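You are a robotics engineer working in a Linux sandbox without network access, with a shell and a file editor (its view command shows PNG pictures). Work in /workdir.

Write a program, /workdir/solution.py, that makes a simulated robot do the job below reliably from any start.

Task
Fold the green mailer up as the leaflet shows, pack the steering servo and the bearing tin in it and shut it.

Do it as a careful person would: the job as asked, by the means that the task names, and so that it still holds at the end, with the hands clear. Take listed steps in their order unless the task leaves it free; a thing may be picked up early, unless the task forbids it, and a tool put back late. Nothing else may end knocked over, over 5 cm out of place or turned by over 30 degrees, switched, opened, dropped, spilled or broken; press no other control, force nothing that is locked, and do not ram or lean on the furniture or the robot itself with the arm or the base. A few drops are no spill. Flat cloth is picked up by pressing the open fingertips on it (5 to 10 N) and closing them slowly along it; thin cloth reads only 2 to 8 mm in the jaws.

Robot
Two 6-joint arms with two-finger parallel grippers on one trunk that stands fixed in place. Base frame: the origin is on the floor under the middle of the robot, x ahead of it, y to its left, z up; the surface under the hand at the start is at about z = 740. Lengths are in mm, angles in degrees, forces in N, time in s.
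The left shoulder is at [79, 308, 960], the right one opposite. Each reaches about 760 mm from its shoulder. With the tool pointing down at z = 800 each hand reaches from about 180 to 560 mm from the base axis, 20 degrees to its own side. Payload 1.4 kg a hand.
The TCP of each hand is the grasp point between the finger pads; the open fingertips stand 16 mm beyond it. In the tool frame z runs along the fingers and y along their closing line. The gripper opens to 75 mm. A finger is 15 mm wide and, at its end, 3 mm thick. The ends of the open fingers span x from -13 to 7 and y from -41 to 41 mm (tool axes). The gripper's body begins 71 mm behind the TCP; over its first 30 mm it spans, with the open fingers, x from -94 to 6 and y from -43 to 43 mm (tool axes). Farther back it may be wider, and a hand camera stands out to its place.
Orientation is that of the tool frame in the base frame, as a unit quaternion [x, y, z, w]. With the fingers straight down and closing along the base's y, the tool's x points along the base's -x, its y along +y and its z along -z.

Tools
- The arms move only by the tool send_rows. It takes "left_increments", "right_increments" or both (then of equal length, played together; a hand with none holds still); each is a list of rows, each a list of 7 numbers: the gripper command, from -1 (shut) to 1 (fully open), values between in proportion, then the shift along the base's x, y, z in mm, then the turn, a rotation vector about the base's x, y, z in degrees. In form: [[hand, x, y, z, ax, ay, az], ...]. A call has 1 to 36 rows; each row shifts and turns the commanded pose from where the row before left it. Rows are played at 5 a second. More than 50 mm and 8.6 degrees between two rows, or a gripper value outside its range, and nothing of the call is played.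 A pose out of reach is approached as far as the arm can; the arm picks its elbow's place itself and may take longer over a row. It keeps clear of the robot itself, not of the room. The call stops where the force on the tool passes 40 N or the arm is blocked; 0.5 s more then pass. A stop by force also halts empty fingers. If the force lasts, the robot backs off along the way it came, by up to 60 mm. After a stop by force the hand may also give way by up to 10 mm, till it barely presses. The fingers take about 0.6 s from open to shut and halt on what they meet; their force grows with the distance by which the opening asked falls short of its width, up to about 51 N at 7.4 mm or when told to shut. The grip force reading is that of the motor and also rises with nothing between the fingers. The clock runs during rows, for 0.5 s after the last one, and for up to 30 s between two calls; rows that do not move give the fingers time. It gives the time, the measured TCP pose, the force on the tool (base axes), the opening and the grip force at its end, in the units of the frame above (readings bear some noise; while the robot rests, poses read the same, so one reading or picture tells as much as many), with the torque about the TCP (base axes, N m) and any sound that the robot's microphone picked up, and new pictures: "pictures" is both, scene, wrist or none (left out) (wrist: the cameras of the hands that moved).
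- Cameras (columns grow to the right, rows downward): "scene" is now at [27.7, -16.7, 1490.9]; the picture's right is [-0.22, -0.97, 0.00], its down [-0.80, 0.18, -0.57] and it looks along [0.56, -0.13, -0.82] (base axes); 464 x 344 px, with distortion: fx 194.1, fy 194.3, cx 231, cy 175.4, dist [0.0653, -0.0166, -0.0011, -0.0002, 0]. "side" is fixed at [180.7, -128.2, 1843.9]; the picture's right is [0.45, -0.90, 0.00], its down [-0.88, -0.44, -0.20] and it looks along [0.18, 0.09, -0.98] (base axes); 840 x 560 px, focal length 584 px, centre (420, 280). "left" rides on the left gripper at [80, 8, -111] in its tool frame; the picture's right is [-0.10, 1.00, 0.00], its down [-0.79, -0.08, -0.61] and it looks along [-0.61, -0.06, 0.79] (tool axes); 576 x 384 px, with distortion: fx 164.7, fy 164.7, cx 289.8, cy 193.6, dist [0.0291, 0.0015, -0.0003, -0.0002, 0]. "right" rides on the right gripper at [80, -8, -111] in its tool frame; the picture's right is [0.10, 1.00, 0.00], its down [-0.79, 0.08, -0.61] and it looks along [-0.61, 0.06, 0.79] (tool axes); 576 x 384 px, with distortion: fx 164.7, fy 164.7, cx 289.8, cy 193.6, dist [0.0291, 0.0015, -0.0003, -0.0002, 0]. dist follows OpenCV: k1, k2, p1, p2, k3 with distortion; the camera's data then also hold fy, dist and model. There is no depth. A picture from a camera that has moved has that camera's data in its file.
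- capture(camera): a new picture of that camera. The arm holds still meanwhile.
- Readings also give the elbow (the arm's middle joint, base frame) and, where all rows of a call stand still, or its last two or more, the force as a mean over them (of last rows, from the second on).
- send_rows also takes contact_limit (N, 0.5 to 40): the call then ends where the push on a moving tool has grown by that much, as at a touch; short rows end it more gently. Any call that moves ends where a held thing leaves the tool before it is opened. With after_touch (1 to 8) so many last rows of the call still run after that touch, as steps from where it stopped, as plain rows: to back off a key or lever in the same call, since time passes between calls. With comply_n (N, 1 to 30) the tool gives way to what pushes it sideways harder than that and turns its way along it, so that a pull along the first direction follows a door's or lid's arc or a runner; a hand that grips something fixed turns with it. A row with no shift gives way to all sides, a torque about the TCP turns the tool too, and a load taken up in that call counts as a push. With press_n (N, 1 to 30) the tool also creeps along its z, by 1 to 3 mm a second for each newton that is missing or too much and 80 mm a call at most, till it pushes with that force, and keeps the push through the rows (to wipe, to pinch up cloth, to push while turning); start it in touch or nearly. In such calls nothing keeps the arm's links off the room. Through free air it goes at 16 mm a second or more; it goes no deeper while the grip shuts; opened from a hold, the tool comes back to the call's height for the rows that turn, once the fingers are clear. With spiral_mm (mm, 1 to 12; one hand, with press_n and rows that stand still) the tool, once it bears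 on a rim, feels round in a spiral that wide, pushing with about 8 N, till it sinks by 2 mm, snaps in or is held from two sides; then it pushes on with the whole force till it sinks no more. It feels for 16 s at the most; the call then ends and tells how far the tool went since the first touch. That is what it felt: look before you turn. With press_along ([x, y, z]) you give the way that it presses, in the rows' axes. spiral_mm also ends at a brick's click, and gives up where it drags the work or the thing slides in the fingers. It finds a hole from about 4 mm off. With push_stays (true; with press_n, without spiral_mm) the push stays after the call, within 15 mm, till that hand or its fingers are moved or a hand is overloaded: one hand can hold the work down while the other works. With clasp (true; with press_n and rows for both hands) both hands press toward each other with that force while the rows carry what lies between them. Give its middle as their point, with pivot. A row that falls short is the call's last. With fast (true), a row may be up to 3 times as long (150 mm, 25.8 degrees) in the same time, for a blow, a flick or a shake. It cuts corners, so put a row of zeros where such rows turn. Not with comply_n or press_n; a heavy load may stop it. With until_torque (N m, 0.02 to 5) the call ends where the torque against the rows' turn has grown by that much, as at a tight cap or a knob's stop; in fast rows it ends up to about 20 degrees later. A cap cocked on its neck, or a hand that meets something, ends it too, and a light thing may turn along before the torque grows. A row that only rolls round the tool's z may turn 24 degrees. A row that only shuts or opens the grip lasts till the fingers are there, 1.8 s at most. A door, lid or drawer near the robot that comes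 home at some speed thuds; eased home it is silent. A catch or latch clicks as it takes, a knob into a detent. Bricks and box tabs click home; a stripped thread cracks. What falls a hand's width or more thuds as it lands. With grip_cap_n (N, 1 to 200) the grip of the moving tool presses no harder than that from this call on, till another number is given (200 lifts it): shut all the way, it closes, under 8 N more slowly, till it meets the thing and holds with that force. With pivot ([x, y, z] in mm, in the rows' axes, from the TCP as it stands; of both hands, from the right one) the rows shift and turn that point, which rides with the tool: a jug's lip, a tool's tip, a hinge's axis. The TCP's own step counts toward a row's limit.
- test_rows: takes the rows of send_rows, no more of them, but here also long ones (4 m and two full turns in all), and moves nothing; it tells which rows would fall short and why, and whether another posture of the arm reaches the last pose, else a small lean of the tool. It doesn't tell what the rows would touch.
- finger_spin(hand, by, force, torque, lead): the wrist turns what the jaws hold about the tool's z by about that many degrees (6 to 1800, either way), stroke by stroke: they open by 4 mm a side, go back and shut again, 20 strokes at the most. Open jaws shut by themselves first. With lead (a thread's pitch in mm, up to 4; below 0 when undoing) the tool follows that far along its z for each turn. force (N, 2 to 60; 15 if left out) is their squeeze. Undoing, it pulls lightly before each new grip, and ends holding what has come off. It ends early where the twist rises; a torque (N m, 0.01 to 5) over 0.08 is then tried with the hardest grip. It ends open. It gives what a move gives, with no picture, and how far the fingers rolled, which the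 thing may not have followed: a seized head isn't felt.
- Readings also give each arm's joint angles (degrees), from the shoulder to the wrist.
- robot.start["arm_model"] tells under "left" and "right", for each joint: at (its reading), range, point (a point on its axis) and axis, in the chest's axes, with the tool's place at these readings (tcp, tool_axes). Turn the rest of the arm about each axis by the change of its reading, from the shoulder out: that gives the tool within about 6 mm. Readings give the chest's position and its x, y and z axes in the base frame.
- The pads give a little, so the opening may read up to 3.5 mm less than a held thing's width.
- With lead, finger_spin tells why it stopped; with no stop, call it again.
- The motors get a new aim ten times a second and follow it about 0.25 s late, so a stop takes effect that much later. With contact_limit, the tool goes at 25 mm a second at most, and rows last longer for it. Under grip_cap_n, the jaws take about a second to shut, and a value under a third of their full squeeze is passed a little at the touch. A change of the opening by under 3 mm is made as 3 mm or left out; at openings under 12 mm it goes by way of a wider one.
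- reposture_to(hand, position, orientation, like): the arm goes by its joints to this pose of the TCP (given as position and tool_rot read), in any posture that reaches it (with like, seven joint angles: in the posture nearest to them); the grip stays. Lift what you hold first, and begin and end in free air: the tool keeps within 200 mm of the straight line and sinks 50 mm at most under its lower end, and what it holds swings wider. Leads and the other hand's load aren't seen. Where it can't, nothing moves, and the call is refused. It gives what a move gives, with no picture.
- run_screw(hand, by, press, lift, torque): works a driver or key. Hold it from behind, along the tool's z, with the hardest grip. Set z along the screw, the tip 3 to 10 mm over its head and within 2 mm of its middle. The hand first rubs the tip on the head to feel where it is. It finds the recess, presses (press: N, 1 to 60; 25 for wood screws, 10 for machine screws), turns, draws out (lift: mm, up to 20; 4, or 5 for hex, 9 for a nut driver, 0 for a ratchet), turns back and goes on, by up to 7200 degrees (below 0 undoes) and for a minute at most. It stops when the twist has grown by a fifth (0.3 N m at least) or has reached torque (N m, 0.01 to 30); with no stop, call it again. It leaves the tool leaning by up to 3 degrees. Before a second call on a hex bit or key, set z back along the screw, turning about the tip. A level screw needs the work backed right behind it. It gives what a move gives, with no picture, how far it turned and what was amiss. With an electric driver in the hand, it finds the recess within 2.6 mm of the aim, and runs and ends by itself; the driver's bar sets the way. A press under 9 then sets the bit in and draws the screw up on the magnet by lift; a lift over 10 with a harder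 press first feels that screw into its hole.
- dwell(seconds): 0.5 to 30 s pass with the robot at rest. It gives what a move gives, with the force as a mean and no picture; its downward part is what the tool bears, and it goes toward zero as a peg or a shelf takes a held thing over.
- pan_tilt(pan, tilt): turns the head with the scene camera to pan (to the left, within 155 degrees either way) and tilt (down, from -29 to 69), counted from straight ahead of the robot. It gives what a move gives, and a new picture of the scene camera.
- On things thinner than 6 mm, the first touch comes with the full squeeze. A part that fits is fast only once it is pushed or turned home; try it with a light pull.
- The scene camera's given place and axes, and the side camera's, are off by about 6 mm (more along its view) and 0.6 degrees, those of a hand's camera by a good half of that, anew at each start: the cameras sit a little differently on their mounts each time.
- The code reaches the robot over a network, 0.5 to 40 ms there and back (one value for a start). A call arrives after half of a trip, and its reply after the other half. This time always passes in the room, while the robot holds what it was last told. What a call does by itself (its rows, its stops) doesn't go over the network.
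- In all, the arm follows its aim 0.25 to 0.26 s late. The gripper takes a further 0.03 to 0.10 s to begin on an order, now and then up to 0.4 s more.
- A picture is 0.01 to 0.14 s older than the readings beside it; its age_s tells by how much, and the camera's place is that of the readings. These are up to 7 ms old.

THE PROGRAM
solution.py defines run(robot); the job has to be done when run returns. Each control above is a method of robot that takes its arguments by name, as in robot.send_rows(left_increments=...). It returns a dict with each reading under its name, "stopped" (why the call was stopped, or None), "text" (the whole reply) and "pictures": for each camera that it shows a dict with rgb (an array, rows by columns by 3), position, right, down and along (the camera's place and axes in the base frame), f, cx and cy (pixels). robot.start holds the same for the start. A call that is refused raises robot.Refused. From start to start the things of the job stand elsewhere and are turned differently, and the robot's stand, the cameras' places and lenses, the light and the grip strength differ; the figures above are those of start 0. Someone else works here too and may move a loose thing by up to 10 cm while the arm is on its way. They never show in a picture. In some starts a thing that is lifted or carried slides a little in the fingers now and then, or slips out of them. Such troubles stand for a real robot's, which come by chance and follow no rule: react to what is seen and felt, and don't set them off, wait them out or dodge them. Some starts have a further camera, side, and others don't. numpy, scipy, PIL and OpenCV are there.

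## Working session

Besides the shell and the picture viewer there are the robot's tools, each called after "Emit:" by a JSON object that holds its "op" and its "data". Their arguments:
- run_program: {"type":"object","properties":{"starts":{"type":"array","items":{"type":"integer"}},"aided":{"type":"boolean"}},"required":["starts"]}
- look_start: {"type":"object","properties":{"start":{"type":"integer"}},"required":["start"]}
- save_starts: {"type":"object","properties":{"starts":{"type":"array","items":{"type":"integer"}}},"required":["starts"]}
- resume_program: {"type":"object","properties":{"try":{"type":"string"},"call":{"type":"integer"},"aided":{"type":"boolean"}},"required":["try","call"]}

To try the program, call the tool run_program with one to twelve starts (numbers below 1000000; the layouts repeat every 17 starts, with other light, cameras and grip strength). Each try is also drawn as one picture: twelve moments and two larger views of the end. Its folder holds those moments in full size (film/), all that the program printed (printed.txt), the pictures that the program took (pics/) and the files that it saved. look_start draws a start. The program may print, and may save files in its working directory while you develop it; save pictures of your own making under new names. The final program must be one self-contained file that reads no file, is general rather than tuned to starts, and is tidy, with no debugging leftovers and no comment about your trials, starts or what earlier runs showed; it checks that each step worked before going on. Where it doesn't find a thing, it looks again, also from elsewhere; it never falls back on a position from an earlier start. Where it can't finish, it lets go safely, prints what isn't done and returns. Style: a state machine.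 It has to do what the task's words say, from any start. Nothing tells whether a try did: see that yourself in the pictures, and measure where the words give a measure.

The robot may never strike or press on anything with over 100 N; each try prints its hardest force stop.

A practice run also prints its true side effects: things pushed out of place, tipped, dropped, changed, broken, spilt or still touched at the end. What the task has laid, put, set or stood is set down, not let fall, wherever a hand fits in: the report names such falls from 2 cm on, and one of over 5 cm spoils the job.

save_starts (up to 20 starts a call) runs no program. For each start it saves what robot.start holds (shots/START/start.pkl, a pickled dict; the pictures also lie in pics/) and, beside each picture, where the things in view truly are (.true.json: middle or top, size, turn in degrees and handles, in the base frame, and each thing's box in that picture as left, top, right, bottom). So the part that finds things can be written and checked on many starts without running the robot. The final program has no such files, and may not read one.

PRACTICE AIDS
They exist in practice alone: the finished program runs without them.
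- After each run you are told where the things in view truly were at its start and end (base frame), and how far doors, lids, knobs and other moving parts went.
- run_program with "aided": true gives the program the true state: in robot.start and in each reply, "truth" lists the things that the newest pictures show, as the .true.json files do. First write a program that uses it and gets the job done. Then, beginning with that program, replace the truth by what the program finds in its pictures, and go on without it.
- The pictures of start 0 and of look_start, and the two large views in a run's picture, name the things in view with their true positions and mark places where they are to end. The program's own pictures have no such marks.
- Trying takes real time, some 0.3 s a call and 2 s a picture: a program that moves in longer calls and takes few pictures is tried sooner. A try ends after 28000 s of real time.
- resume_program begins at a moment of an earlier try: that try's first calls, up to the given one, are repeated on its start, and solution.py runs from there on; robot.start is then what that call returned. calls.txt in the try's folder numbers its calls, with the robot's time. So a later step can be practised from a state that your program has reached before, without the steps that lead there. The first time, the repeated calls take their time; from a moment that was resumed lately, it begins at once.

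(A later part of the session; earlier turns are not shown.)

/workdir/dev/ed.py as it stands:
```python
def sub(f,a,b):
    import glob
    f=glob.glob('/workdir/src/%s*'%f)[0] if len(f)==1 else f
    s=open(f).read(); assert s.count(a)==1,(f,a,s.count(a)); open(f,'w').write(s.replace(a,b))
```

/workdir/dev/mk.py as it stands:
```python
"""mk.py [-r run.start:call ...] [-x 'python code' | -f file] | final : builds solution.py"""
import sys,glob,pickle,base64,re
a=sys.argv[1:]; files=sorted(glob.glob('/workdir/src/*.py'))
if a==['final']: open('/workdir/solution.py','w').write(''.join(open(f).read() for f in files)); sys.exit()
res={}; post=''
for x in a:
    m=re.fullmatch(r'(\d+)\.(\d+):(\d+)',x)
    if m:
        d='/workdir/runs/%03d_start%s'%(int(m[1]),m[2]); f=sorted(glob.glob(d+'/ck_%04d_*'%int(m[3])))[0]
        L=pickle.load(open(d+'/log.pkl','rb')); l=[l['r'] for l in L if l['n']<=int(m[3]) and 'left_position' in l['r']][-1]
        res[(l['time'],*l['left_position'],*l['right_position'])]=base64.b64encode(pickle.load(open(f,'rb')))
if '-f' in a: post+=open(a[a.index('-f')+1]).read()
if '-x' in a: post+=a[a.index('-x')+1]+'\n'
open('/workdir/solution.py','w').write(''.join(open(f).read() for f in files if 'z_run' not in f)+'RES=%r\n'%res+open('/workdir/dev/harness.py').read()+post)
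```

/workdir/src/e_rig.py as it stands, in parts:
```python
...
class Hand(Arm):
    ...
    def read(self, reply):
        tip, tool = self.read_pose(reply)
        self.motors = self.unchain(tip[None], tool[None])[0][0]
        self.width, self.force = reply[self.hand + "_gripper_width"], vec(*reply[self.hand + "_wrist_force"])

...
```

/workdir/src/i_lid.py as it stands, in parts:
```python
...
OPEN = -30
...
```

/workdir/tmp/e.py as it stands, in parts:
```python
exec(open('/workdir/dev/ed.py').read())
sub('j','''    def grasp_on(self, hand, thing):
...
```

```bash
cd /workdir && cat src/g_flat.py src/h_fold.py
```

```text
# ------------------------------------------------------------------ steps: getting ready

# Where a hand looks at the blank from: ahead of, outward of and above its middle, and its posture.
LOOKOUTS = [(-40, 60, 150, 0, 0, 30), (-20, -30, 80, 17, 6, 70), (-60, 120, 80, 39, 6, 90),
            (0, 130, 90, 42, 0, 0), (-70, 100, 100, -17, 6, -20), (-70, 0, 80, 6, 39, 30),
            (10, 40, 120, -11, 17, 110), (20, 120, 150, 27, 31, 120), (-30, 70, 70, 11, 11, 50)]


class Layout(Bench):
    """Learning how the arms truly stand, and putting the mailer where it is worked on."""

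    def learn(self):
        """Fits the arms' errors and the scene camera to views of the flat blank."""
        self.park(*self.hands)
        self.rig.aim_head(0, 62)
        scene = self.rig.survey()
        blank, match = find_blank(scene)
        if match < 0.6:
            raise Trouble("the flat mailer isn't in sight")
        blank, sightings = track(blank, [scene]), []
        for hand in self.hands:
            hand.errors = ERRORS_EXPECTED.copy()
        for hand in self.hands:
            self.sight_blank(hand, blank, sightings)
        scene = self.rig.survey()
        later = track(search_place(blank, [scene]), [scene])
        if norm(later.origin - blank.origin) + 2 * abs(later.yaw - blank.yaw) > 4:
            raise Trouble("the mailer has moved")
        mailer, miss = calibrate(self.hands, sightings, blank)
        if miss > 3 or place_camera(mailer, scene, (10, 6, 4, 3, 3), 9, 0.7) is None:
            raise Trouble("the views of the mailer don't agree")
        self.rig.scene_camera = scene.position, scene.axes, decoys_in(scene, mailer)
        for thing in self.things:
            thing.spot(scene, vec(450, 0), 600, 4)
        self.mailer, self.table = mailer, Table(scene, mailer, self.things)

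    def sight_blank(self, hand, blank, sightings):
        estimate, count = calibrate(self.hands, sightings, blank)[0] if sightings else blank, 0
        for ahead, out, up, *lean in LOOKOUTS:
            spot = vec(np.clip(blank.origin[0], 330, 450) + ahead, blank.origin[1] + hand.side * out, TABLE + up)
            way = Way(spot, posture(hand.side, *lean), 75)
            if not hand.reaches([way], 10):
                continue
            self.go(hand, way, Way(rows=2), pace=45)
            view = self.rig.look(hand)
            view.position = blank.to_world(estimate.to_own(view.position))
            view.axes = blank.axes @ estimate.axes.T @ view.axes
            covariance = place_camera(blank, view, (28, 20, 14, 10, 6, 4, 3, 3), 15, 4)
            if covariance is not None:
                sightings.append((hand, hand.angles, view, covariance))
                count += 1
                if count == 2:
                    estimate, _ = calibrate(self.hands, sightings, blank)
        self.park(hand)
        if count < 5:
            raise Trouble(f"the {hand.hand} camera had too few good views of the mailer")

    def work_place(self, yaw, ahead, depth=170):
        """The mailer before the robot at that yaw: on the table, with room to turn there and depth free behind its middle."""
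        m = self.mailer
        swept = np.vstack([np.vstack(m.moved(0, 0, by).outlines()) for by in np.linspace(0, wrap(yaw - m.yaw), 10)]) - m.origin
        depth = max(depth, (swept[:, 0] - LEAFLET_SLOPE * swept[:, 2]).max() + 20)
        return Mailer([min(max(ahead, self.table.near + 65), self.table.far - depth), 0, m.origin[2]], yaw, m.angles)

    def sideways(self):
        """Where the blank is to lie for its first creases."""
        m = self.mailer
        return self.work_place(m.yaw + wrap((0 if m.axes[1, 1] > 0 else 180) - m.yaw), 355)

    def slide(self):
        """Drags the flat blank under a fingertip."""
        m = self.mailer
        hand, way = self.left if m.origin[1] > 0 else self.right, self.sideways().origin - m.origin
        stroke = 1.4 * way + 10 * unit(way)  # the fingertip slips as it drags
        spot = m.origin + vec(np.clip(330 - m.origin[0] - min(stroke[0], 0), -30, 40), 0, CARD)
        self.press(hand, spot, posture(hand.side, 20, 15, 70), 9)
        self.go(hand, Way(push=9 * (0.55 * unit(way) - EZ), rows=2), Way(spot + stroke), Way(rows=1), pace=10)
        self.mailer = m.moved(*way[:2], 0)
        self.lift_off(hand, 60)

    def spin(self):
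        """Pins the flat blank in its middle and draws it round by the edge of a side flap or of a wing.

        The fingertip always trails toward its own shoulder, since it jams on the table when it leads."""
        m, goal = self.mailer, self.sideways()
        by = goal.yaw - m.yaw
        hand = self.left if by > 0 else self.right
        pin, edge, outward, bearing = self.other(hand), vec(-170 * hand.side, 50, 0), EY, 0
        wing = vec(129 * hand.side, 176, 0)
        if hand is self.lid_side() and norm((m.to_world(wing) - hand.points[0])[:2]) < 600:
            edge, outward = wing, hand.side * EX
        elif hand is self.lid_side():
            by, bearing = hand.side * max(abs(by) - 55, 20), 45

        def way(angle, gap=0):
            turned = m.moved(0, 0, angle)
            spot, normal = turned.to_world(edge), turned.axes @ outward
            reach = (spot - hand.points[0]) * vec(1, 1, 0)
            slope = np.interp(norm(reach), [330, 480, 640], [0.1, 0.27, 0.78])
            tool = frame(slope * unit(reach) - EZ, turn(EZ, -hand.side * bearing) @ -reach)
            tip = spot + normal * (stand_off(tool, normal) + gap) + stand_off(tool, EZ) * EZ
            return Way(tip, tool, push=-5 * EZ - 4 * normal * (gap == 0), rows=1)

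        self.press(pin, m.origin + CARD * EZ, posture(pin.side, 35, 15, 90), 5)
        first = way(0, 12)
        self.approach(hand, first.tip + 70 * EZ, first.tool, 0)
        self.descend(hand, first.tip + 6 * EZ, first.tool, 20)
        self.go(hand, Way(first.tip, push=-EZ, rows=6), Way(rows=2), Way(push=first.push, rows=4), way(0)._replace(rows=4))
        self.go(hand, *map(way, np.linspace(0, by, int(abs(by) / 3) + 3)), Way(rows=2))
        self.mailer = m.moved(0, 0, by)
        self.go(hand, Way(way(by, 10).tip + 10 * EZ, push=RELAXED, rows=3))
        self.stand_by(hand)
        self.lift_off(pin, 60)

    def shift(self, goal):
        """Moves the mailer by its upright front wall."""
        m = self.mailer
        by, way = wrap(goal.yaw - m.yaw), goal.origin - m.origin
        hand = self.lid_side() if abs(m.axes[1, 1]) > 0.4 else self.left if m.origin[1] > -20 else self.right
        tool = self.over_front(hand, 12)
        grip = m.to_own(self.grip_front(hand, 22 * hand.side, 18, tool, opening=30, cap=25))
        poses = [m.moved(*share * way[:2], share * by) for share in np.linspace(0, 1, int(max(abs(by) / 4, norm(way) / 12)) + 3)]
        self.go(hand, *[Way(pose.to_world(grip), pose.axes @ m.axes.T @ tool, rows=1) for pose in poses], Way(rows=2))
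        self.rig.settle([hand], 3)
        self.mailer = poses[-1]
        self.release_front(hand)

    def over_front(self, hand, slope):
        """Tool axes that straddle the front wall, the fingers sloping away from the shoulder."""
        along = toward(self.mailer.axes[:, 0], self.mailer.origin - hand.points[0])
        return frame(along * np.tan(np.radians(slope)) - EZ, -along)


# ------------------------------------------------------------------ steps: folding
# A crease holds stiffly till it cracks, and then springs back by about two fifths. So each one is
# cracked first, then folded far beyond its angle and held there for a while.

class Folding(Layout):
    """The front and back walls, the ears and the rolled side walls."""

    def crack_front(self):
        """Pinches the front wall between its edge and the base, and rocks the hand to bend it up."""
        m, hand = self.mailer, self.lid_side()
        x, axis, inward = -35 * np.sign(m.axes[0, 0]), -m.axes[:, 0], m.axes[:, 1]

        def pinch(angle, gap=0):
            heel = m.to_world([x, np.interp(angle, [12, 25], [-49, -52]), 2.5])
            edge = m.copy(front=angle).point("front", x, -113 - gap)
            return (heel + edge) / 2, frame(toward(np.cross(axis, edge - heel), -EZ), x * m.axes[:, 0]), (heel - edge) / 2

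        def rocked(angle):
            tip, tool, to_heel = pinch(angle)
            lift = np.interp(angle, [0, 17, 25, 35], [0, 6, 5, 2.5])
            push = load(-(np.interp(angle, [26, 38], [22, 14]) + lift) * EZ, to_heel) + load(lift * turn(axis, angle) @ EZ + 5 * inward, -to_heel)
            return Way(tip, tool, push=push, rows=1)

        tip, tool, to_heel = pinch(0, 6)
        self.approach(hand, tip + 70 * EZ, tool, 70)
        self.confirm(hand)
        self.descend(hand, tip + 8 * EZ, tool, 20)
        self.go(hand, Way(tip, rows=2), Way(push=load(-7 * EZ, 0.3 * to_heel)), Way(rows=1))
        tip, tool, to_heel = pinch(0)
        self.go(hand, Way(tip, tool, 58, rows=4), Way(rows=2), Way(push=load(-22 * EZ, 0.8 * to_heel) + load(5 * inward), rows=4), grip_cap_n=5)
        self.go(hand, Way(opening=45, rows=1), Way(rows=3), *map(rocked, range(2, 39, 4)), grip_cap_n=15)
        self.go(hand, Way(opening=72, push=RELAXED, rows=4), Way(hand.aimed()[0] + 60 * EZ), grip_cap_n=FULL_GRIP)
        m.angles["front"] = 10

    def fold_front(self):
        m, holder = self.mailer, self.lid_side()
        hand, x = self.other(holder), 40 * np.sign(m.axes[0, 0])
        tool = self.lean(hand, 40, 0, 0)
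        self.press(holder, m.to_world([0, 40, CARD]), self.lean(holder, 35, 10, 30), 15)
        self.approach(hand, m.to_world([x, -151, 90]), tool, 0)
        self.descend(hand, m.to_world([x, -125, 6]), tool, 40)
        self.go(hand, Way(m.to_world([x, -98, 4]), rows=4), Way(rows=1))
        self.go(hand, *[self.behind("front", a, "front", x, -100, tool) for a in np.linspace(15, 148, 30)], Way(rows=2))
        self.rig.wait(20)
        m.angles["front"] = 85
        self.go(hand, *[self.behind("front", a, "front", x, -100, tool, 0) for a in range(140, 59, -8)], Way(m.to_world([x, -110, 90])))
        self.lift_off(holder, 80)

    def crack_back(self):
        """Holds the back wall down and tips the base up by the front wall."""
        m, holder = self.mailer, self.lid_side()
        hand = self.other(holder)
        tool = self.over_front(hand, 0)
        self.press(holder, m.to_world([0, 88, CARD]), self.lean(holder, 48, 9, -8), 18)
        grip = self.grip_front(hand, -24 * np.sign(m.axes[0, 0]), 26, tool, check=False)
        way = self.tipping("back", grip, tool, 0.42)
        self.go(hand, *[way(a, np.interp(a, [0, 16, 28], [0, 3.5, 1.2])) for a in np.arange(2, 41, 2.5)], Way(rows=2))
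        self.rig.wait(5)
        self.go(hand, *[way(a, 0) for a in np.linspace(36, 20, 5)], Way(opening=30, rows=3))
        tip, tool = hand.aimed()
        self.rig.move({hand: [hand.eased(tip + 45 * EZ - 15 * m.axes[:, 1], tool)],
                       holder: [Way(push=RELAXED, rows=4), Way(m.to_world([0, 110, 70]))]})
        return ("raise_back",)

    def raise_back(self):
        """Holds the base down, which lifts the cracked lid, and raises the lid from under its far end."""
        m, hand = self.mailer, self.lid_side()
        holder, far = self.other(hand), np.sign(m.axes[0, 0])

        def way(angle, effort=1):
            return self.behind("back", angle, "tuck", 10 * far, 232, self.lean(hand, np.interp(angle, [25, 70], [50, 55]), 10, 0), effort)

        self.press(holder, m.to_world([15 * far, 15, CARD]), self.lean(holder, 15, 5, 0), 15, check=False)
        m.tipped, m.angles["back"] = False, max(m.angles["back"], 10)
        self.observe(hand)
        m = self.mailer
        if m.angles["back"] < 4:
            raise Trouble("the lid still lies flat")
        self.approach(hand, m.to_world([-15 * far, 295, 70]), way(0).tool, 0)
        self.go(hand, Way(m.to_world([-15 * far, 290, 10])), Way(rows=1))
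        self.rig.settle([hand])
        self.go(hand, Way(m.to_world([-15 * far, 285, 5])), Way(m.to_world([10 * far, 238, 5]), rows=5), Way(rows=1))
        self.go(hand, *map(way, range(9, 88, 3)), Way(rows=2))
        self.rig.wait(15)
        m.angles["back"] = 46
        self.go(hand, *[way(a, 0) for a in range(82, 36, -5)], Way(m.to_world([-15 * far, 270, 110])))
        self.lift_off(holder, 100)

    def set_upright(self):
        """Presses the base of a tipped box back onto the table."""
        m, hand = self.mailer, self.other(self.lid_side())
        self.press(hand, m.to_world([0, 15, CARD]), self.lean(hand, 15, 5, 0), 10)
        m.tipped = False
        self.lift_off(hand, 100)

    def fold_back(self):
        m, hand, holder = self.mailer, self.left, self.right

        def way(angle, effort=1, gap=0):
            tool = self.lean(hand, 60, np.interp(angle, [40, 90], [8.6, -5.2]), np.interp(angle, [40, 80, 140], [-15, -8, -42]))
            pushing = self.behind("back", angle, "lid", np.interp(angle, [65, 100], [-100, -50]), 172, tool, effort, gap)
            down = -m.copy(back=angle).placements()["back"][0][:, 1]
            return pushing._replace(push=pushing.push + 0.5 * norm(pushing.push) * down)

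        start, out = min(m.angles["back"], 65), self.outward(hand)
        self.press(holder, m.to_world([113, -29, CARD]), self.lean(holder, 52, 3, -2), 21)
        first = way(start - 10, 0, 4)
        self.approach(hand, first.tip + 70 * out + 15 * EZ, first.tool, 0)
        self.go(hand, Way(first.tip, rows=5), *map(way, np.arange(start - 6, 151, 4)), Way(rows=2))
        self.rig.wait(20)
        m.angles["back"] = 85
        self.go(hand, *[way(a, 0) for a in range(144, 69, -6)], Way(way(72).tip + 90 * out + 10 * EZ))
        self.lift_off(holder, 50)

    def fold_ears(self, hand, walls):
        m, holder, s, out = self.mailer, self.other(hand), -hand.side, 45 * self.outward(hand)

        def way(wall, angle, effort=1, gap=0):
            name, y, leans = (wall + "_ear" + hand.mark, *((72, [-20, 5, 17]) if wall == "back" else (-72, [22, 0, -12])))
            tool = self.lean(hand, np.interp(angle, [30, 90], [28, 36]), np.interp(angle, [20, 90, 135], leans), -78)
            return self.behind(name, angle, name, 125 * s, y, tool, effort, gap)

        self.press(holder, m.to_world([-20 * s, 10, CARD]), self.lean(holder, 35, 12, 88), 15)
        for wall in walls:
            first = way(wall, 0, 0, 9)
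            if wall == walls[0]:
                self.approach(hand, first.tip + 1.3 * out + 50 * EZ, first.tool, 0)
            self.descend(hand, first.tip + out, first.tool, 10)
            self.go(hand, Way(first.tip, rows=4), Way(rows=1), *[way(wall, a) for a in range(0, 139, 6)], Way(rows=2))
            self.rig.wait(12)
            m.angles[wall + "_ear" + hand.mark] = 84
            self.go(hand, *[way(wall, a, 0) for a in range(130, 59, -10)], Way(way(wall, 60).tip + 1.3 * out + 10 * EZ))
        self.lift_off(holder, 8)

    def make_side(self, hand):
        """Raises a side wall, rolls it over the ears and clicks its tabs into the base."""
        holder, outer = self.other(hand), "outer" + hand.mark
        tool, cracked = self.lean(holder, 30, 6, 90), self.mailer.angles[outer] > 9
        if not cracked:
            self.press(hand, self.mailer.to_world([-128 * hand.side, -10, CARD]), self.lean(hand, 50, 36, -27), 12)
        grip = self.grip_front(holder, 47 * hand.side, 20, tool, upright=True, check=cracked)
        if not cracked:
            self.crack_side(hand, self.tipping(outer, grip, tool, 0.8))
        self.go(holder, Way(push=-8 * EZ), Way(rows=1))
        self.observe(hand)
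        if self.mailer.angles[outer] < 6:
            raise Trouble(f"the {hand.hand} side flap still lies flat")
        if self.mailer.angles["back"] < 82:
            self.right_back(hand)
        self.roll_side(hand)
        self.click_side(hand)
        self.release_front(holder)

    def crack_side(self, hand, way):
        """Tips the box by its front wall while the hand holds its side flap down."""
        m, tipper, s = self.mailer, self.other(hand), -hand.side
        self.go(tipper, *[way(a, np.interp(a, [0, 16, 28], [0, 3, 2])) for a in np.arange(2, 48, 2.5)], Way(rows=2))
        self.rig.wait(6)
        self.go(tipper, *[way(a, 0) for a in np.linspace(43, 24, 5)])
        self.go(hand, Way(push=RELAXED, rows=4), Way(m.to_world([130 * s, -14, 28]), rows=3), Way(rows=1),
                Way(m.to_world([165 * s, -30, 60]), rows=3), Way(m.to_world([220 * s, -10, 110])))
        self.go(tipper, *[way(a, 0) for a in np.linspace(20, 0, 6)])
        m.angles["outer" + hand.mark] = 14

    def right_back(self, hand):
        """Pushes the back wall upright by a wing, so that the side wall can roll over its ear."""
        m, out, tool = self.mailer, self.outward(hand), self.lean(hand, 55, -5, -10)

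        def way(angle, effort, gap=0):
            return self.behind("back", angle, "wing" + hand.mark, -103 * hand.side, 168, tool, effort, gap)

        first = way(min(m.angles["back"], 76) - 6, 0, 3)
        self.approach(hand, first.tip + 60 * out, tool, 0)
        self.go(hand, Way(first.tip, rows=4), *[way(a, 0.3) for a in range(72, 93, 4)], Way(rows=2))
        m.angles["back"] = 86
        self.go(hand, *[way(a, 0) for a in range(88, 75, -4)], Way(way(76, 0).tip + 90 * out))

    def roll_side(self, hand):
        """One finger carries the flap's end up, over and down; the other comes down outside the wall."""
        m, s, out = self.mailer, -hand.side, self.outward(hand)
        outer, top, inner = [name + hand.mark for name in ("outer", "top", "inner")]

        def way(a):
            rolled = m.copy(**{outer: min(a, 91), top: np.clip(a - 91, 0, 90), inner: max(a - 181, 0)})
            tool = self.lean(hand, np.interp(a, [30, 90, 165, 200, 240], [50, 42, 35, 15, 0]),
                             np.interp(a, [25, 70], [8, 30]), np.interp(a, [90, 200], [-10, 0]))
            normal, across = rolled.normal(inner), toward(tool[:, 1], out)
            pad = rolled.point(inner, 197 * s, -8) - normal * (6 * abs(tool[:, 0] @ normal) + max(0, -3 * across @ normal))
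            pad[2] = max(pad[2] - np.interp(a, [215, 240, 255], [0, 4, 0]), TABLE + 6 + stand_off(tool, EZ))
            room = (92.2 + np.interp(a, [180, 215, 245, 270], [14, 8, 6, 0]) - s * m.to_own(pad)[0]) / (across @ out)
            opening = np.interp(a, [45, 95], [0, 72]) if a < 150 else np.clip(room, 0, 72)
            force = np.interp(a, [10, 90, 112, 125, 180], [0.3, 1, 3.5, 1.8, 2.5]) * normal
            if a > 181:
                force = np.interp(a, [180, 200, 215, 240], [2.5, 4, 2.5, 0]) * normal * EZ
            return Way(pad + across * opening / 2, tool, opening, force, rows=1)

        start = min(m.angles[outer], 60)
        first = way(start - 7)
        self.approach(hand, first.tip + 50 * out + 70 * EZ, first.tool, first.opening)
        self.go(hand, Way(first.tip + 45 * out + 4 * EZ), Way(first.tip + 38 * out, rows=2))
        self.go(hand, Way(first.tip, rows=5), Way(rows=1))
        for angles in (np.linspace(start - 3, 90, 22), np.linspace(95, 165, 15), np.linspace(169, 200, 9), np.linspace(206, 245, 8)):
            self.go(hand, *map(way, angles), Way(rows=2))
        m.angles.update({name + hand.mark: angle for name, angle in LOCKED.items()}, front=89, back=89)

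    def click_side(self, hand):
        """Squeezes the double wall, then slides down it with an ever lighter grip till its tabs click."""
        m, tool = self.mailer, self.lean(hand, 0, 30, 0)

        def astride(width, height, opening, push=0):
            return Way(m.to_world([-hand.side * (92.2 - width / 2), -8, height]), tool, opening, -push * EZ, rows=2)

        self.rig.heard = ""
        self.go(hand, astride(28, 22, 28), astride(20, 22, 20), astride(10, 22, 0), Way(rows=5), grip_cap_n=FULL_GRIP)
        for grip in (8, 9, 12, 6, 15):
            self.go(hand, astride(10, 22, 0, 10), astride(10, 12, 0, min(2 * grip, 20))._replace(rows=6), Way(rows=2), grip_cap_n=grip)
            if self.rig.heard.count("click") >= 2:
                break
            self.go(hand, astride(10, 16, 0), Way(opening=15, rows=1), Way(rows=4), astride(12, 24, 15))
            self.go(hand, astride(10, 22, 0), Way(rows=6))
        if "click" in self.rig.heard:
            self.locked.add(hand)
        self.go(hand, astride(10, 22, 0), astride(10, 24, 35), Way(rows=2))
        clear = hand.aimed()[0] + 62 * EZ - 15 * m.axes[:, 1]
        self.go(hand, Way(clear), Way(clear + 110 * self.outward(hand) + 18 * EZ, self.lean(hand, 15, 15, 0)), grip_cap_n=FULL_GRIP)
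```

```bash
cd /workdir && cat src/i_lid.py src/j_pack.py; cat dev/harness.py
```

```text
# ------------------------------------------------------------------ steps: the lid

OPEN = -30
TUCK_FOLD = 122  # how far the tuck flap is bent while the lid comes down


def cradle(mailer, flap, x, y, tool, gap):
    """A waypoint with one finger on the outer face of a flap of the lid and the other gap behind the lid."""
    normal, lid = mailer.normal(flap), mailer.normal("lid")
    across = toward(tool[:, 1], -lid)
    pad = mailer.point(flap, x, y) - normal * (6 * abs(tool[:, 0] @ normal) + max(0, -3 * across @ normal))
    opening = min(60, ((pad - mailer.point("lid", 0, 113)) @ lid + gap + 6 * abs(tool[:, 0] @ lid)) / -(across @ lid))
    return Way(pad + across * opening / 2, tool, opening, rows=1)


class Closing(Folding):
    """The wings, the tuck flap and the lid."""

    def hold_front(self, hand):
        self.grip_front(hand, -53 * hand.side, 20, self.lean(hand, 27, 0, 90), opening=25)
        self.go(hand, Way(push=-5 * EZ), Way(rows=1))

    def fold_wing(self, hand):
        """Pinches a wing against the lid."""
        m, holder, out = self.mailer, self.other(hand), self.outward(hand)
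        wing, tool = "wing" + hand.mark, self.lean(hand, 58, 0, 90)

        def way(angle, effort=1):
            folded = m.copy(**{wing: angle})
            force = effort * np.interp(angle, [0, 15, 30, 110, 130], [0, 4, 2, 3, 0]) * folded.normal(wing)
            gap = np.interp(angle, [0, 85, 110, 130], [45, 20, 10, 0])
            return cradle(folded, wing, -115 * hand.side, 174, tool, gap)._replace(push=force)

        if self.packed:
            self.hold_front(holder)
        else:
            self.press(holder, m.to_world([0, -8, CARD]), self.lean(holder, 30, 10, 90), 15)
        start = min(m.angles[wing], 60) if m.angles[wing] > 20 else 0
        first = way(start - 14, 0)
        self.approach(hand, first.tip + 70 * out + vec(-40, 0, 20), tool, first.opening)
        self.go(hand, Way(first.tip + 50 * out), Way(first.tip, rows=4), Way(rows=1))
        for angles in (np.linspace(start - 8, start + 40, 13), np.linspace(start + 46, 106, 11), np.linspace(111, 161, 10)):
            self.go(hand, *map(way, angles), Way(rows=2))
        self.rig.wait(18)
        m.angles[wing] = 91
        self.go(hand, *[way(a, 0) for a in range(147, 74, -12)], Way(way(75).tip + 70 * out + 10 * EZ))
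        if self.packed:
            self.release_front(holder)
        else:
            self.go(holder, Way(push=RELAXED, rows=3), Way(m.to_world([0, -33, 80])))

    def beside_lid(self, hand, angle):
        """Tool axes for reaching in from the side to the lid's end, rolled by that angle with the lid."""
        return turn(self.mailer.axes[:, 0], angle) @ self.lean(hand, 53, 0, 90)

    def crack_tuck(self):
        """Takes the tuck flap by its faces and twists it forward."""
        m, hand, holder = self.mailer, self.right, self.left

        def way(angle, effort=1):
            bent = m.copy(lid=m.angles["lid"] + effort * np.interp(angle, [0, 15, 40, 80], [0, 2, -2, -8]), tuck=angle)
            tool = self.beside_lid(hand, bent.angles["back"] - 90 + bent.angles["lid"] + angle)
            push = np.interp(angle, [0, 15, 80], [0, 1.5, 3]) * m.axes[:, 1] - np.interp(angle, [0, 8], [0, 3]) * EZ
            return Way(bent.point("tuck", 48, 250, CARD / 2), tool, push=effort * push, rows=1)

        self.hold_front(holder)
        first = way(m.angles["tuck"], 0)
        self.approach(hand, first.tip + 80 * self.outward(hand) + vec(-40, 0, 35), first.tool, 40)
        self.go(hand, Way(first.tip - 40 * first.tool[:, 2]), Way(first.tip, rows=4), Way(opening=0, rows=2), Way(rows=3))
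        if not 1 < hand.width < 9:
            raise Trouble("the tuck flap isn't in the jaws")
        self.go(hand, *map(way, np.arange(m.angles["tuck"] + 4, 79, 4)), Way(rows=2))
        self.rig.wait(6)
        last, m.angles["tuck"] = way(42, 0), 38
        self.go(hand, *[way(a, 0) for a in (64, 57, 49, 42)], Way(opening=25, rows=2), Way(last.tip - 55 * last.tool[:, 2]))
        self.release_front(holder)

    def open_lid(self):
        """Pushes a lid that has sprung half open back by the tuck flap's edge, so that it can be shut anew."""
        m, hand, holder = self.mailer, self.right, self.left
        start, tool = m.angles["lid"], self.lean(hand, 40, 0, 90)

        def way(lid, force, gap=0):
            edge = m.copy(lid=lid).point("tuck", 0, 270.5, CARD / 2)
            return Way(edge + 24 * tool[:, 2] - (6 + gap) * m.axes[:, 1], tool, push=force * m.axes[:, 1], rows=1)

        self.press(holder, m.to_world([-87 * holder.side, -42, 62]), self.lean(holder, 45, 0, 0), 10)
        first = way(start, 0, 18)
        self.approach(hand, first.tip - 70 * tool[:, 2], tool, 0)
        self.go(hand, Way(first.tip, rows=4), way(start, 0)._replace(rows=3))
        self.go(hand, *[way(a, 2) for a in np.linspace(start - 2, OPEN, 24)], Way(rows=2))
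        self.rig.wait(12)
        m.angles["lid"] = 0
        self.go(hand, *[way(a, 0) for a in np.linspace(OPEN + 4, 16, 10)], Way(way(16, 0, 12).tip - 70 * tool[:, 2]))
        self.lift_off(holder, 40)

    def shut(self):
        """One hand bends the tuck flap in, the other takes it over and lowers the lid, the first presses it home."""
        self.fork_tuck(self.right)
        self.pinch_tuck(self.left)
        self.lower_lid(self.left)
        self.press_lid(self.right, self.left)

    def fork_tuck(self, hand):
        """Bends the tuck flap down with one finger on its face and the other before its edge."""
        m, lag = self.mailer, 59  # the fingers stand at that angle to the flap
        lid, start, x = m.angles["lid"], m.angles["tuck"], -42 * hand.side

        def way(angle, lower, force, slack):
            bent = m.copy(lid=lid + lower, tuck=angle)
            tool, flap = self.beside_lid(hand, m.angles["back"] - 90 + lid + lower + angle - lag), bent.placements()["tuck"][0]
            opening = 23 * np.sin(np.radians(lag)) + 3 * np.cos(np.radians(lag)) + slack
            pad = bent.point("tuck", x, 247.5) - flap[:, 2] * 6 * abs(tool[:, 0] @ flap[:, 2])
            push = force * unit(np.interp(angle, [80, 115], [0.15, 0.3]) * m.axes[:, 1] - EZ)
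            return Way(pad + toward(tool[:, 1], flap[:, 1]) * opening / 2, tool, opening, push, rows=1)

        def bending(angle, extra):
            force = np.interp(angle - start, [0, 10, 30, 45], [1, 2.7, 4.1, 4.8])
            return way(angle, np.interp(angle - start, [0, 8, 60], [2, 6, 5]), force + extra, 1.5)

        def felt(angle):
            spot = m.copy(lid=lid + 5, tuck=angle).point("tuck", x, 247.5) + hand.miss()
            return least_squares(lambda a: m.copy(lid=a[0], tuck=a[1]).point("tuck", x, 247.5) - spot, [lid + 5, angle]).x

        first = way(start, 0, 0, 9)
        up = toward(unit(np.cross(m.axes[:, 0], first.tool[:, 1])), EZ)
        self.approach(hand, first.tip + 35 * up + 90 * self.outward(hand), first.tool, first.opening)
        self.confirm(hand)
        self.go(hand, Way(first.tip + 35 * up), Way(first.tip + 8 * up, rows=4), Way(rows=1))
        self.rig.settle([hand], 2.5)
        extra = 0
        for angles in [*np.array_split(np.linspace(start, 104, 18), 6), [104], [104]]:
            self.go(hand, *[bending(angle, extra) for angle in angles], Way(rows=2))
            state = felt(angles[-1])
            extra = np.clip(extra + 0.05 * (lid + 5 + angles[-1] - state.sum()), -1, 2.5)
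            if state[1] > 96:
                break
        m.angles["lid"], m.angles["tuck"] = state
        if not 88 < m.angles["tuck"] < 122:
            raise Trouble("the tuck flap hasn't followed the fingers")

    def on_tuck(self, hand, lid, tuck, gap, push):
        """A waypoint with one finger on the tuck flap and the other gap behind the lid."""
        bent = self.mailer.copy(lid=lid, tuck=tuck)
        return cradle(bent, "tuck", -37 * hand.side, 253, self.beside_lid(hand, 0.87 * lid - 22), gap)._replace(push=push)

    def pinch_tuck(self, hand):
        """Takes the bent flap over from the other hand, and folds it on till it and the lid are between the fingers."""
        m, helper, out = self.mailer, self.other(hand), self.outward(hand)
        lid, start = m.angles["lid"], m.angles["tuck"]

        def way(angle):
            push = np.interp(angle, [90, 110, TUCK_FOLD], [4.8, 5.3, 4.8]) * unit(np.interp(angle, [112, TUCK_FOLD], [0.28, 0]) * m.axes[:, 1] - EZ)
            return self.on_tuck(hand, lid, angle, np.interp(angle, [100, 112, TUCK_FOLD], [16, 10, 0]), push)

        first = way(start)
        up = toward(unit(np.cross(m.axes[:, 0], first.tool[:, 1])), EZ)
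        self.approach(hand, first.tip + 70 * out + 45 * up, first.tool, first.opening)
        self.go(hand, Way(first.tip + 35 * up), Way(first.tip + 16 * up, rows=3), Way(rows=1))
        self.rig.settle([hand], 2.5)
        self.go(hand, Way(first.tip, rows=4), Way(push=0.5 * first.push, rows=2), Way(rows=1))
        (tip, tool), normal = helper.aimed(), m.normal("tuck")
        self.rig.move({hand: [Way(push=first.push, rows=3)],
                       helper: [Way(push=RELAXED, rows=3), Way(tip - 24 * normal, rows=3),
                                Way(tip - 45 * normal - 110 * out, turn(m.axes[:, 0], -30) @ tool)]})
        for angles in np.array_split(np.linspace(min(start + 3, TUCK_FOLD), TUCK_FOLD, 10), 2):
            self.go(hand, *map(way, angles), Way(rows=2))
        if hand.width > hand.opening + 7 or hand.miss()[2] < -18:
            raise Trouble("the tuck flap isn't pinched by its face")
        m.angles["tuck"] = TUCK_FOLD

    def lower_lid(self, hand):
        """Carries the pinched flap and lid down till the flap is in the box."""
        m = self.mailer

        def way(lid):
            push = np.interp(lid, [3, 15, 25], [0, 1, 0]) * m.copy(lid=lid).normal("lid") - np.interp(lid, [18, 35, 55], [5.3, 3, 2]) * EZ
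            return self.on_tuck(hand, lid, TUCK_FOLD, 0, push)

        for angles in (np.linspace(m.angles["lid"] + 3, 30, 8), np.linspace(34, 54, 6), np.linspace(57, 68, 4)):
            self.go(hand, *map(way, angles), Way(rows=2))
            m.angles["lid"] = angles[-1]
            if norm(hand.miss()) > 16:
                raise Trouble("the lid doesn't come down freely")
        for _ in range(3):
            if hand.miss()[2] > -0.5:
                self.go(hand, Way(push=hand.push - load(1.5 * EZ), rows=2), Way(rows=2))

    def press_lid(self, hand, carrier=None):
        """Presses the lid down flat; a hand that carries it lets go once it is held."""
        m, tool, start = self.mailer, self.lean(hand, 50, 0, 90), self.mailer.angles["lid"]

        def way(angle, effort):
            return self.behind("lid", angle, "lid", -35 * hand.side, 180, tool, effort)

        first = way(start - 8, 0)
        self.go(hand, Way(first.tip + 60 * self.outward(hand) + 50 * EZ, tool, 0), Way(first.tip, rows=4), way(start - 4, 1), way(start, 2), Way(rows=1))
        if hand.miss()[2] < -16:
            raise Trouble("the lid isn't under the fingers")
        if carrier:
            (tip, axes), out = carrier.aimed(), self.outward(carrier)
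            self.go(carrier, Way(opening=carrier.opening + 12, push=RELAXED, rows=3),
                    Way(tip + 45 * out - 10 * axes[:, 2], opening=carrier.opening + 16, rows=5),
                    Way(tip + 110 * out - 10 * axes[:, 2] + 20 * EZ, turn(m.axes[:, 0], -15) @ axes))
        self.go(hand, *[way(a, 2) for a in np.linspace(start + 2, 90, 8)], Way(push=-10 * EZ), Way(rows=2))
        self.rig.wait(15)
        m.angles.update(lid=90, tuck=90)
        self.lift_off(hand, 60)


# ------------------------------------------------------------------ steps: the things

GRIP_HEIGHT = 7.5  # of the fingertips over what a thing lies on


class Packing(Closing):
    """Finding the things, putting them out of the way, and putting them in the box."""

    def seek(self, thing):
        """Looks over the table with the scene camera, then with each hand's."""
        self.park(*self.hands)
        if thing.spot(self.rig.survey(), vec(450, 0), 600, 4):
            return
        for hand in self.hands:
            for x, y in ((380, 400), (450, 260), (300, 230)):
                self.go(hand, hand.eased(vec(x, y * hand.side, TABLE + 200), posture(hand.side, 10, 0, 30), 0), Way(rows=2), pace=40)
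                if thing.spot(self.rig.look(hand), vec(x + 100, (y - 100) * hand.side), 250, 3):
                    return
            self.park(hand)
        raise Trouble(f"the {thing.name} isn't in sight")

    def grasp_on(self, hand, thing, heading):
        """A waypoint for taking the thing, across its width if the arm can, with the fingers sloping toward heading."""

        def cost(angle):
            askew = abs(wrap(2 * angle)) / 2
            return min(askew, 115 - askew) * (not thing.round) - heading @ turn(EZ, thing.yaw + angle) @ EX

        for way in [turn(EZ, thing.yaw + angle) @ EX for angle in sorted(range(0, 360, 15), key=cost)]:
            grasp = Way(thing.place + way + GRIP_HEIGHT * EZ, frame(0.7 * way - EZ, -way), 70)
            above = grasp._replace(tip=grasp.tip + 80 * EZ)
            if hand.reaches([grasp, above], 8) and (above.tip + above.tool @ CAMERA)[0] > STAND + 60:
                return grasp
        raise Trouble(f"the {thing.name} is out of reach")

    def pick(self, thing):
        """Looks at the thing from just above till it lies as aimed at, and takes it. Gives the hand."""
        hand = self.left if thing.place[1] > self.mailer.origin[1] else self.right
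        apart = thing.place - self.mailer.origin
        grasp = self.grasp_on(hand, thing, EX - np.interp(norm(apart), [200, 350], [1.5, 0]) * apart / max(norm(apart), 1))
        self.approach(hand, grasp.tip + 90 * EZ, grasp.tool, grasp.opening)
        for _ in range(5):
            self.go(hand, Way(grasp.tip + 42 * EZ, grasp.tool), Way(rows=1))
            self.rig.settle([hand])
            view, aimed = self.rig.look(hand), grasp
            if not (thing.spot(view, thing.place, 130, 2) and thing.spot(view, thing.place, 10, 1)):
                raise Trouble(f"the {thing.name} isn't where it was seen")
            grasp = self.grasp_on(hand, thing, aimed.tool[:, 2])
            if norm(grasp.tip - aimed.tip) < 6 and norm(to_rotvec(grasp.tool @ aimed.tool.T)) < 16:
                break
        else:
            raise Trouble(f"the {thing.name} doesn't lie still")
        self.go(hand, Way(grasp.tip + 24 * EZ, grasp.tool, rows=3), Way(grasp.tip, rows=4), Way(rows=1))
        self.held = hand, thing, grasp
        self.carry(Way(opening=0, rows=2), Way(rows=5), grip_cap_n=20)
        return hand

    def carry(self, *ways, **options):
        """Moves the hand that holds a thing and checks that it still does."""
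        hand, thing, _ = self.held
        self.go(hand, *ways, **options)
        if not thing.narrowest < hand.width < 62:
            self.held, thing.place = None, None
            raise Trouble(f"the {thing.name} isn't in the jaws")

    def set_down(self, tip):
        """Lowers the held thing onto what lies under it, lets go and rises."""
        hand, thing, _ = self.held
        self.carry(Way(tip - EZ, rows=4), Way(rows=1))
        self.held, thing.place = None, vec(*tip[:2], TABLE)
        thing.yaw = np.degrees(np.arctan2(*hand.aimed()[1][1::-1, 0]))
        self.go(hand, Way(opening=hand.width + 10, rows=1), Way(rows=3))
        self.go(hand, Way(tip + 30 * EZ), Way(tip + 75 * EZ), grip_cap_n=FULL_GRIP)

    def clear(self, thing):
        """Carries a thing, just over the table, to a free place at the side."""
        hand = self.pick(thing)
        grid, room = self.table.grid, self.table.room
        astray = np.maximum(0, 70 - room) * 5 + np.maximum(0, 435 - hand.side * grid[..., 1]) * 8
        astray += 0.3 * norm(grid - vec(405, 435 * hand.side, TABLE), axis=2) + 3 * np.maximum(0, abs(grid[..., 0] - 430) - 35)
        spot = grid[np.unravel_index(astray.argmin(), astray.shape)] + GRIP_HEIGHT * EZ
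        self.carry(Way(hand.aimed()[0] + 12 * EZ, rows=3), Way(spot + 12 * EZ, posture(hand.side, 0, 35, 0)), Way(rows=1))
        self.set_down(spot)

    def in_box(self, thing):
        return len(self.locked) == 2 and thing.place is not None and (abs(self.mailer.to_own(thing.place)[:2]) < (80, 52)).all()

    def pack(self, thing):
        m, hand = self.mailer, self.pick(thing)
        s, taken = -hand.side, list(self.packed.values())
        x, steep = 27 * (-np.sign(taken[0]) if taken else s), self.lean(hand, 0, 21, 0)
        beside, over, spot = m.to_world([190 * s, -45, 98]), m.to_world([x, -45, 98]), m.to_world([x, 3, CARD + GRIP_HEIGHT])
        tip, _ = hand.aimed()
        rise = 14 if s * m.to_own(tip)[0] > 190 else 86
        self.carry(Way(tip + rise * EZ, rows=4), Way(beside * vec(1, 1, 0) + vec(25, 0, tip[2] + rise), self.lean(hand, 0, 35, 0)))
        self.carry(Way(beside, steep), Way(rows=1))
        self.confirm(hand)
        self.carry(Way(over), Way(rows=1), Way(m.to_world([x, -10, 78]), self.lean(hand, -7 * np.sign(x * s), 35, 0)), Way(spot + 18 * EZ), Way(rows=1), pace=15)
        self.rig.settle([hand], 2.5)
        self.set_down(spot)
        self.go(hand, Way(over, steep), Way(beside))

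    def put_back(self):
        """Sets a held thing down where it was taken from."""
        hand, _, grasp = self.held
        tip, _ = hand.aimed()
        self.carry(Way(vec(*tip[:2], TABLE + 92)), Way(vec(*grasp.tip[:2], TABLE + 92)), Way(grasp.tip + 20 * EZ, grasp.tool))
        self.set_down(grasp.tip)


# ---- dev harness
import pickle,base64,zlib,traceback,sys,io,types
np.set_printoptions(precision=1,suppress=True,linewidth=170)
LOG=[]
def say(*a): LOG.append(' '.join(map(str,a)))
def fmt(v): return '('+','.join('%.0f'%x for x in v)+')'
class Tap:
    def __init__(s,robot):
        s.r=robot; s.start=robot.start; s.Refused=robot.Refused; s.n=0; s.log=[]; s.truth={}; s.gauge=None; s.obs=[]; s.eat(robot.start,'start',{})
    def eat(s,r,name,k):
        for x in r.get('truth') or []: s.truth[x['name']]=dict(x,n=s.n)
        st=[f for f in traceback.extract_stack() if f.name not in('f','eat','go','move','play','take','<listcomp>','run','dev_step','step','<module>') and 'solution' in f.filename]
        s.log.append(dict(n=s.n,name=name,at='>'.join(f.name for f in st[-3:]),r={a:b for a,b in r.items() if a not in('pictures','text','arm_model')},rows=len(k.get('left_increments') or k.get('right_increments') or [])))
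    def __getattr__(s,name):
        if name.startswith('__'): raise AttributeError(name)
        def f(**k):
            r=getattr(s.r,name)(**k); s.n+=1; s.eat(r,name,k)
            if r.get('heard'): say('    %d heard'%s.n,r['heard'])
            if r.get('stopped'): say('    %d'%s.n,s.log[-1]['at'],r['stopped'][8:80])
            return r
        return f
    def true_mailer(s):
        m=s.truth['green mailer']; o=Mailer([*m['centre'][:2],740],m['yaw'])
        for n,t in s.truth.items():
            if 'now' in t:
                w=n[13:].replace('wall top','top').replace(' wall','').replace('lid wing','wing').replace(' flap','').split()
                o.angles['_'.join(w[1:])+w[0][0].upper() if w[0] in('left','right') else w[0]]=t['now']
        return o
class _U(pickle.Unpickler):
    def find_class(s,mod,name): return globals()[name] if mod=='sol' else super().find_class(mod,name)
def ab(c): return c.replace('front_ear','fe').replace('back_ear','be').replace('outer','o').replace('inner','i').replace('wing','w').replace('top','t')
def compare(job,tag=''):
    tap=job.rig.robot; m=job.mailer; last=tap.__dict__.setdefault('last',{})
    if 'green mailer' not in tap.truth: return say('   ',tag,fmt(m.origin),'%.0f'%m.yaw,' '.join('%s=%.0f'%(ab(c),a) for c,a in m.angles.items() if abs(a)>3))
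    t=tap.true_mailer()
    if tap.gauge is None: tap.gauge=(m.origin-t.origin,wrap(m.yaw-t.yaw),t.origin); say('    gauge',tap.gauge[0],'%.1f'%tap.gauge[1])
    e=m.origin-tap.gauge[0]-tap.gauge[2]-turn(EZ,tap.gauge[1])@(t.origin-tap.gauge[2]); out=''
    for c in CREASES:
        if abs(t.angles[c]-last.get(c,0))>2.5 or abs(m.angles[c]-t.angles[c])>(15 if 'ear' in c else 5): out+=' %s=%.0f(%+.0f)'%(ab(c),t.angles[c],m.angles[c]-t.angles[c]); last[c]=t.angles[c]
    tl=tap.truth['green mailer']['tilt']
    say('   ',tag,fmt(m.origin[:2]),'%.0f'%m.yaw,'e'+fmt(e[:2]),'%.1f'%(wrap(m.yaw-t.yaw)-tap.gauge[1]),('TILT%.0f'%tl if tl>1 else '')+out)
def rep(job,tag,*hands):
    tap=job.rig.robot; m=job.mailer; out=''; last=tap.__dict__.setdefault('last',{})
    for h in hands:
        tap.capture(camera=h.hand); tip,tool=h.now()
        out+=' %s%s e%s r%s F%s w%.0f'%(h.mark,fmt(m.to_own(tip)),fmt((tip-h.aimed()[0])@m.axes),fmt(to_rotvec(tool@h.aimed()[1].T)@m.axes),fmt(h.force@m.axes),h.width)
    t=tap.true_mailer()
    for c in CREASES:
        if abs(t.angles[c]-last.get(c,0))>1.5: out+=' %s=%.0f'%(ab(c),t.angles[c]); last[c]=t.angles[c]
    say('     ',tap.n,tag,out,fmt(t.origin[:2]),'%.0f'%t.yaw,'t%.0f'%tap.truth['green mailer']['tilt'])
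STOP=lambda job: False
TRACE=()
def install():
    mod=types.ModuleType('sol'); sys.modules['sol']=mod
    for c in (Job,Rig,Hand,Mailer,Way,Thing,Table): c.__module__='sol'; setattr(mod,c.__name__,c)
    obs,spot,conf,go=Bench.observe,Thing.spot,Bench.confirm,Bench.go
    survey,look=Rig.survey,Rig.look
    def noted(f,cam):
        def g(rig,*a):
            v=f(rig,*a); v.n=rig.robot.n; rig.robot.obs.append(('view',v.n,cam or a[0].hand,v.position,v.axes)); return v
        return g
    Rig.survey,Rig.look=noted(survey,'scene'),noted(look,None)
    global recognise
    rec=recognise
    def recognise(guess,views,*a):
        TAP.obs.append(('observe',TAP.n,len(views),[(g.origin,g.yaw,dict(g.angles)) for g in guess],dict(TAP.truth),TAP.gauge,a)); return rec(guess,views,*a)
    def observe(job,*hands):
        try: return obs(job,*hands)
        finally: compare(job)
    def confirm(job,hand):
        m=job.mailer; job.rig.robot.obs.append(('confirm',job.rig.robot.n+1,(m.origin,m.yaw,dict(m.angles)))); conf(job,hand)
    def spot_(th,view,around,span,*a):
        ok=spot(th,view,around,span,*a); t=TAP.truth.get(th.name)
        TAP.obs.append(('spot',view.n,th.name,around,span,t,TAP.gauge))
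        if span!=130 or not ok: say('    spot',view.n,th.name[:5],span,'%.2f'%th.match,fmt(th.place[:2]) if ok else None,('e'+fmt((th.place-t['centre']-(TAP.gauge or [0])[0])[:2])+' %.0f'%((th.yaw-t['yaw']+90)%180-90)*(not th.round)) if ok and t else '')
        return ok
    def go_(job,hand,*w,**o):
        go(job,hand,*w,**o); f=sys._getframe(1)
        if f.f_code.co_name in TRACE: rep(job,'%s:%d'%(f.f_code.co_name,f.f_lineno-f.f_code.co_firstlineno),hand)
    Bench.observe,Bench.confirm,Thing.spot,Bench.go=observe,confirm,spot_,go_
    command,read=Hand.command,Hand.read
    def command_(h,q,*a):
        out=command(h,q,*a); c=h.unchain(out[-1][0][None],out[-1][1][None])[0][0]
        TAP.obs.append(('cmd',TAP.n+1,h.hand,h.aim.copy(),c,h.heading.copy(),h.push.copy(),sys._getframe(3).f_code.co_name,len(q))); return out
    Hand.command=command_
def dev_step(job):
    tap=job.rig.robot; name=job.state[0]; job.rig.robot=None
    pickle.dump(zlib.compress(pickle.dumps((tap.n,tap.truth,tap.gauge,job))),open('ck_%04d_%s.pkl'%(tap.n,name),'wb')) if job.table else None; job.rig.robot=tap
    if name!='inspect': say(tap.n,name,*[getattr(a,'hand',None) or getattr(a,'name',None) or '' for a in job.state[1:]])
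    job.state=job.step(*job.state)
    if name=='learn' and job.table: say('    table',job.table.near,job.table.far); compare(job)
def run(robot):
    global TAP,print
    TAP=tap=Tap(robot); install(); real=print; print=lambda *a:say('  !!',tap.n,*a)
    try:
        if RES:
            tap.n,tap.truth,tap.gauge,job=_U(io.BytesIO(zlib.decompress(base64.b64decode(RES[min(RES,key=lambda k:norm(vec(*k)-vec(robot.start['time'],*robot.start['left_position'],*robot.start['right_position'])))])))).load(); job.rig.robot=tap; tap.log[0]['n']=tap.n; globals().get('patch',id)(job)
            tap.last=dict(tap.true_mailer().angles) if tap.truth else {}
        else: job=Job(tap)
        if 'experiment' in globals(): experiment(job)
        else:
            while job.state[0] not in('done','give_up') and not STOP(job): dev_step(job)
            if job.state[0] not in('done','give_up'): job.state,keep=('finished',)+job.state,job.state; job.state=keep; job.rig.robot=None; pickle.dump(zlib.compress(pickle.dumps((tap.n,tap.truth,tap.gauge,job))),open('ck_%04d_end.pkl'%tap.n,'wb'))
            else: job.finish()
            say(tap.n,'END',job.state[:2] if job.state[0]=='give_up' else job.state[0])
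    except Exception: say(traceback.format_exc())
    finally:
        pickle.dump(tap.log,open('log.pkl','wb')); pickle.dump(tap.obs,open('obs.pkl','wb')); open('log.txt','w').write('\n'.join(LOG)+'\n'); real(LOG[-1][-300:])
```

```bash
cd /workdir && cp -r src old/src_077 && python3 - <<'E'
exec(open('/workdir/dev/ed.py').read())
sub('i','OPEN = -30\nTUCK_FOLD','LID_BACK = -30  # how far the lid is bent back for it to stay upright\nTUCK_FOLD')
sub('i','start - 2, OPEN, 24','start - 2, LID_BACK, 24')
sub('i','OPEN + 4, 16','LID_BACK + 4, 16')
E
python3 dev/mk.py -x "STOP=lambda job: job.tries['recover',]>=8" && python3 -c "import solution" && sed -n 36,60p src/d_sight.py
```

```text
        """Takes green at these pixels for no sign of the mailer."""
        self.evidence[decoys & self.card] = 0

    def project(self, points):
        own = (points - self.position) @ self.axes
        flat = own[..., :2] / np.maximum(own[..., 2:], 5)
        r2 = np.minimum((flat * flat).sum(-1, keepdims=True), 6)
        k1, k2, p1, p2, _ = self.dist
        bent = flat * (1 + k1 * r2 + k2 * r2 * r2 + 2 * (flat @ vec(p2, p1))[..., None]) + r2 * vec(p2, p1)
        return np.clip(bent * self.focal + self.centre, -4000, 4000)

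    def shows(self, points, margin=3):
        pixels = self.project(points)
        own = (points - self.position) @ self.axes
        inside = ((pixels > margin) & (pixels < self.size - 1 - margin)).all(-1)
        return inside & (own[..., 2] > 20) & (np.hypot(own[..., 0], own[..., 1]) < 2.2 * own[..., 2])

    def gradient(self, points, normals):
        """Pixels that each point's image moves along its normal for a millimetre along x, y and z."""
        here = self.project(points)
        return np.stack([((self.project(points + 0.1 * e) - here) * normals).sum(1) * 10 for e in np.eye(3)], 1)


def sample(image, pixels):
    return cv2.remap(image, pixels.astype(np.float32), None, cv2.INTER_LINEAR, borderValue=0)
```

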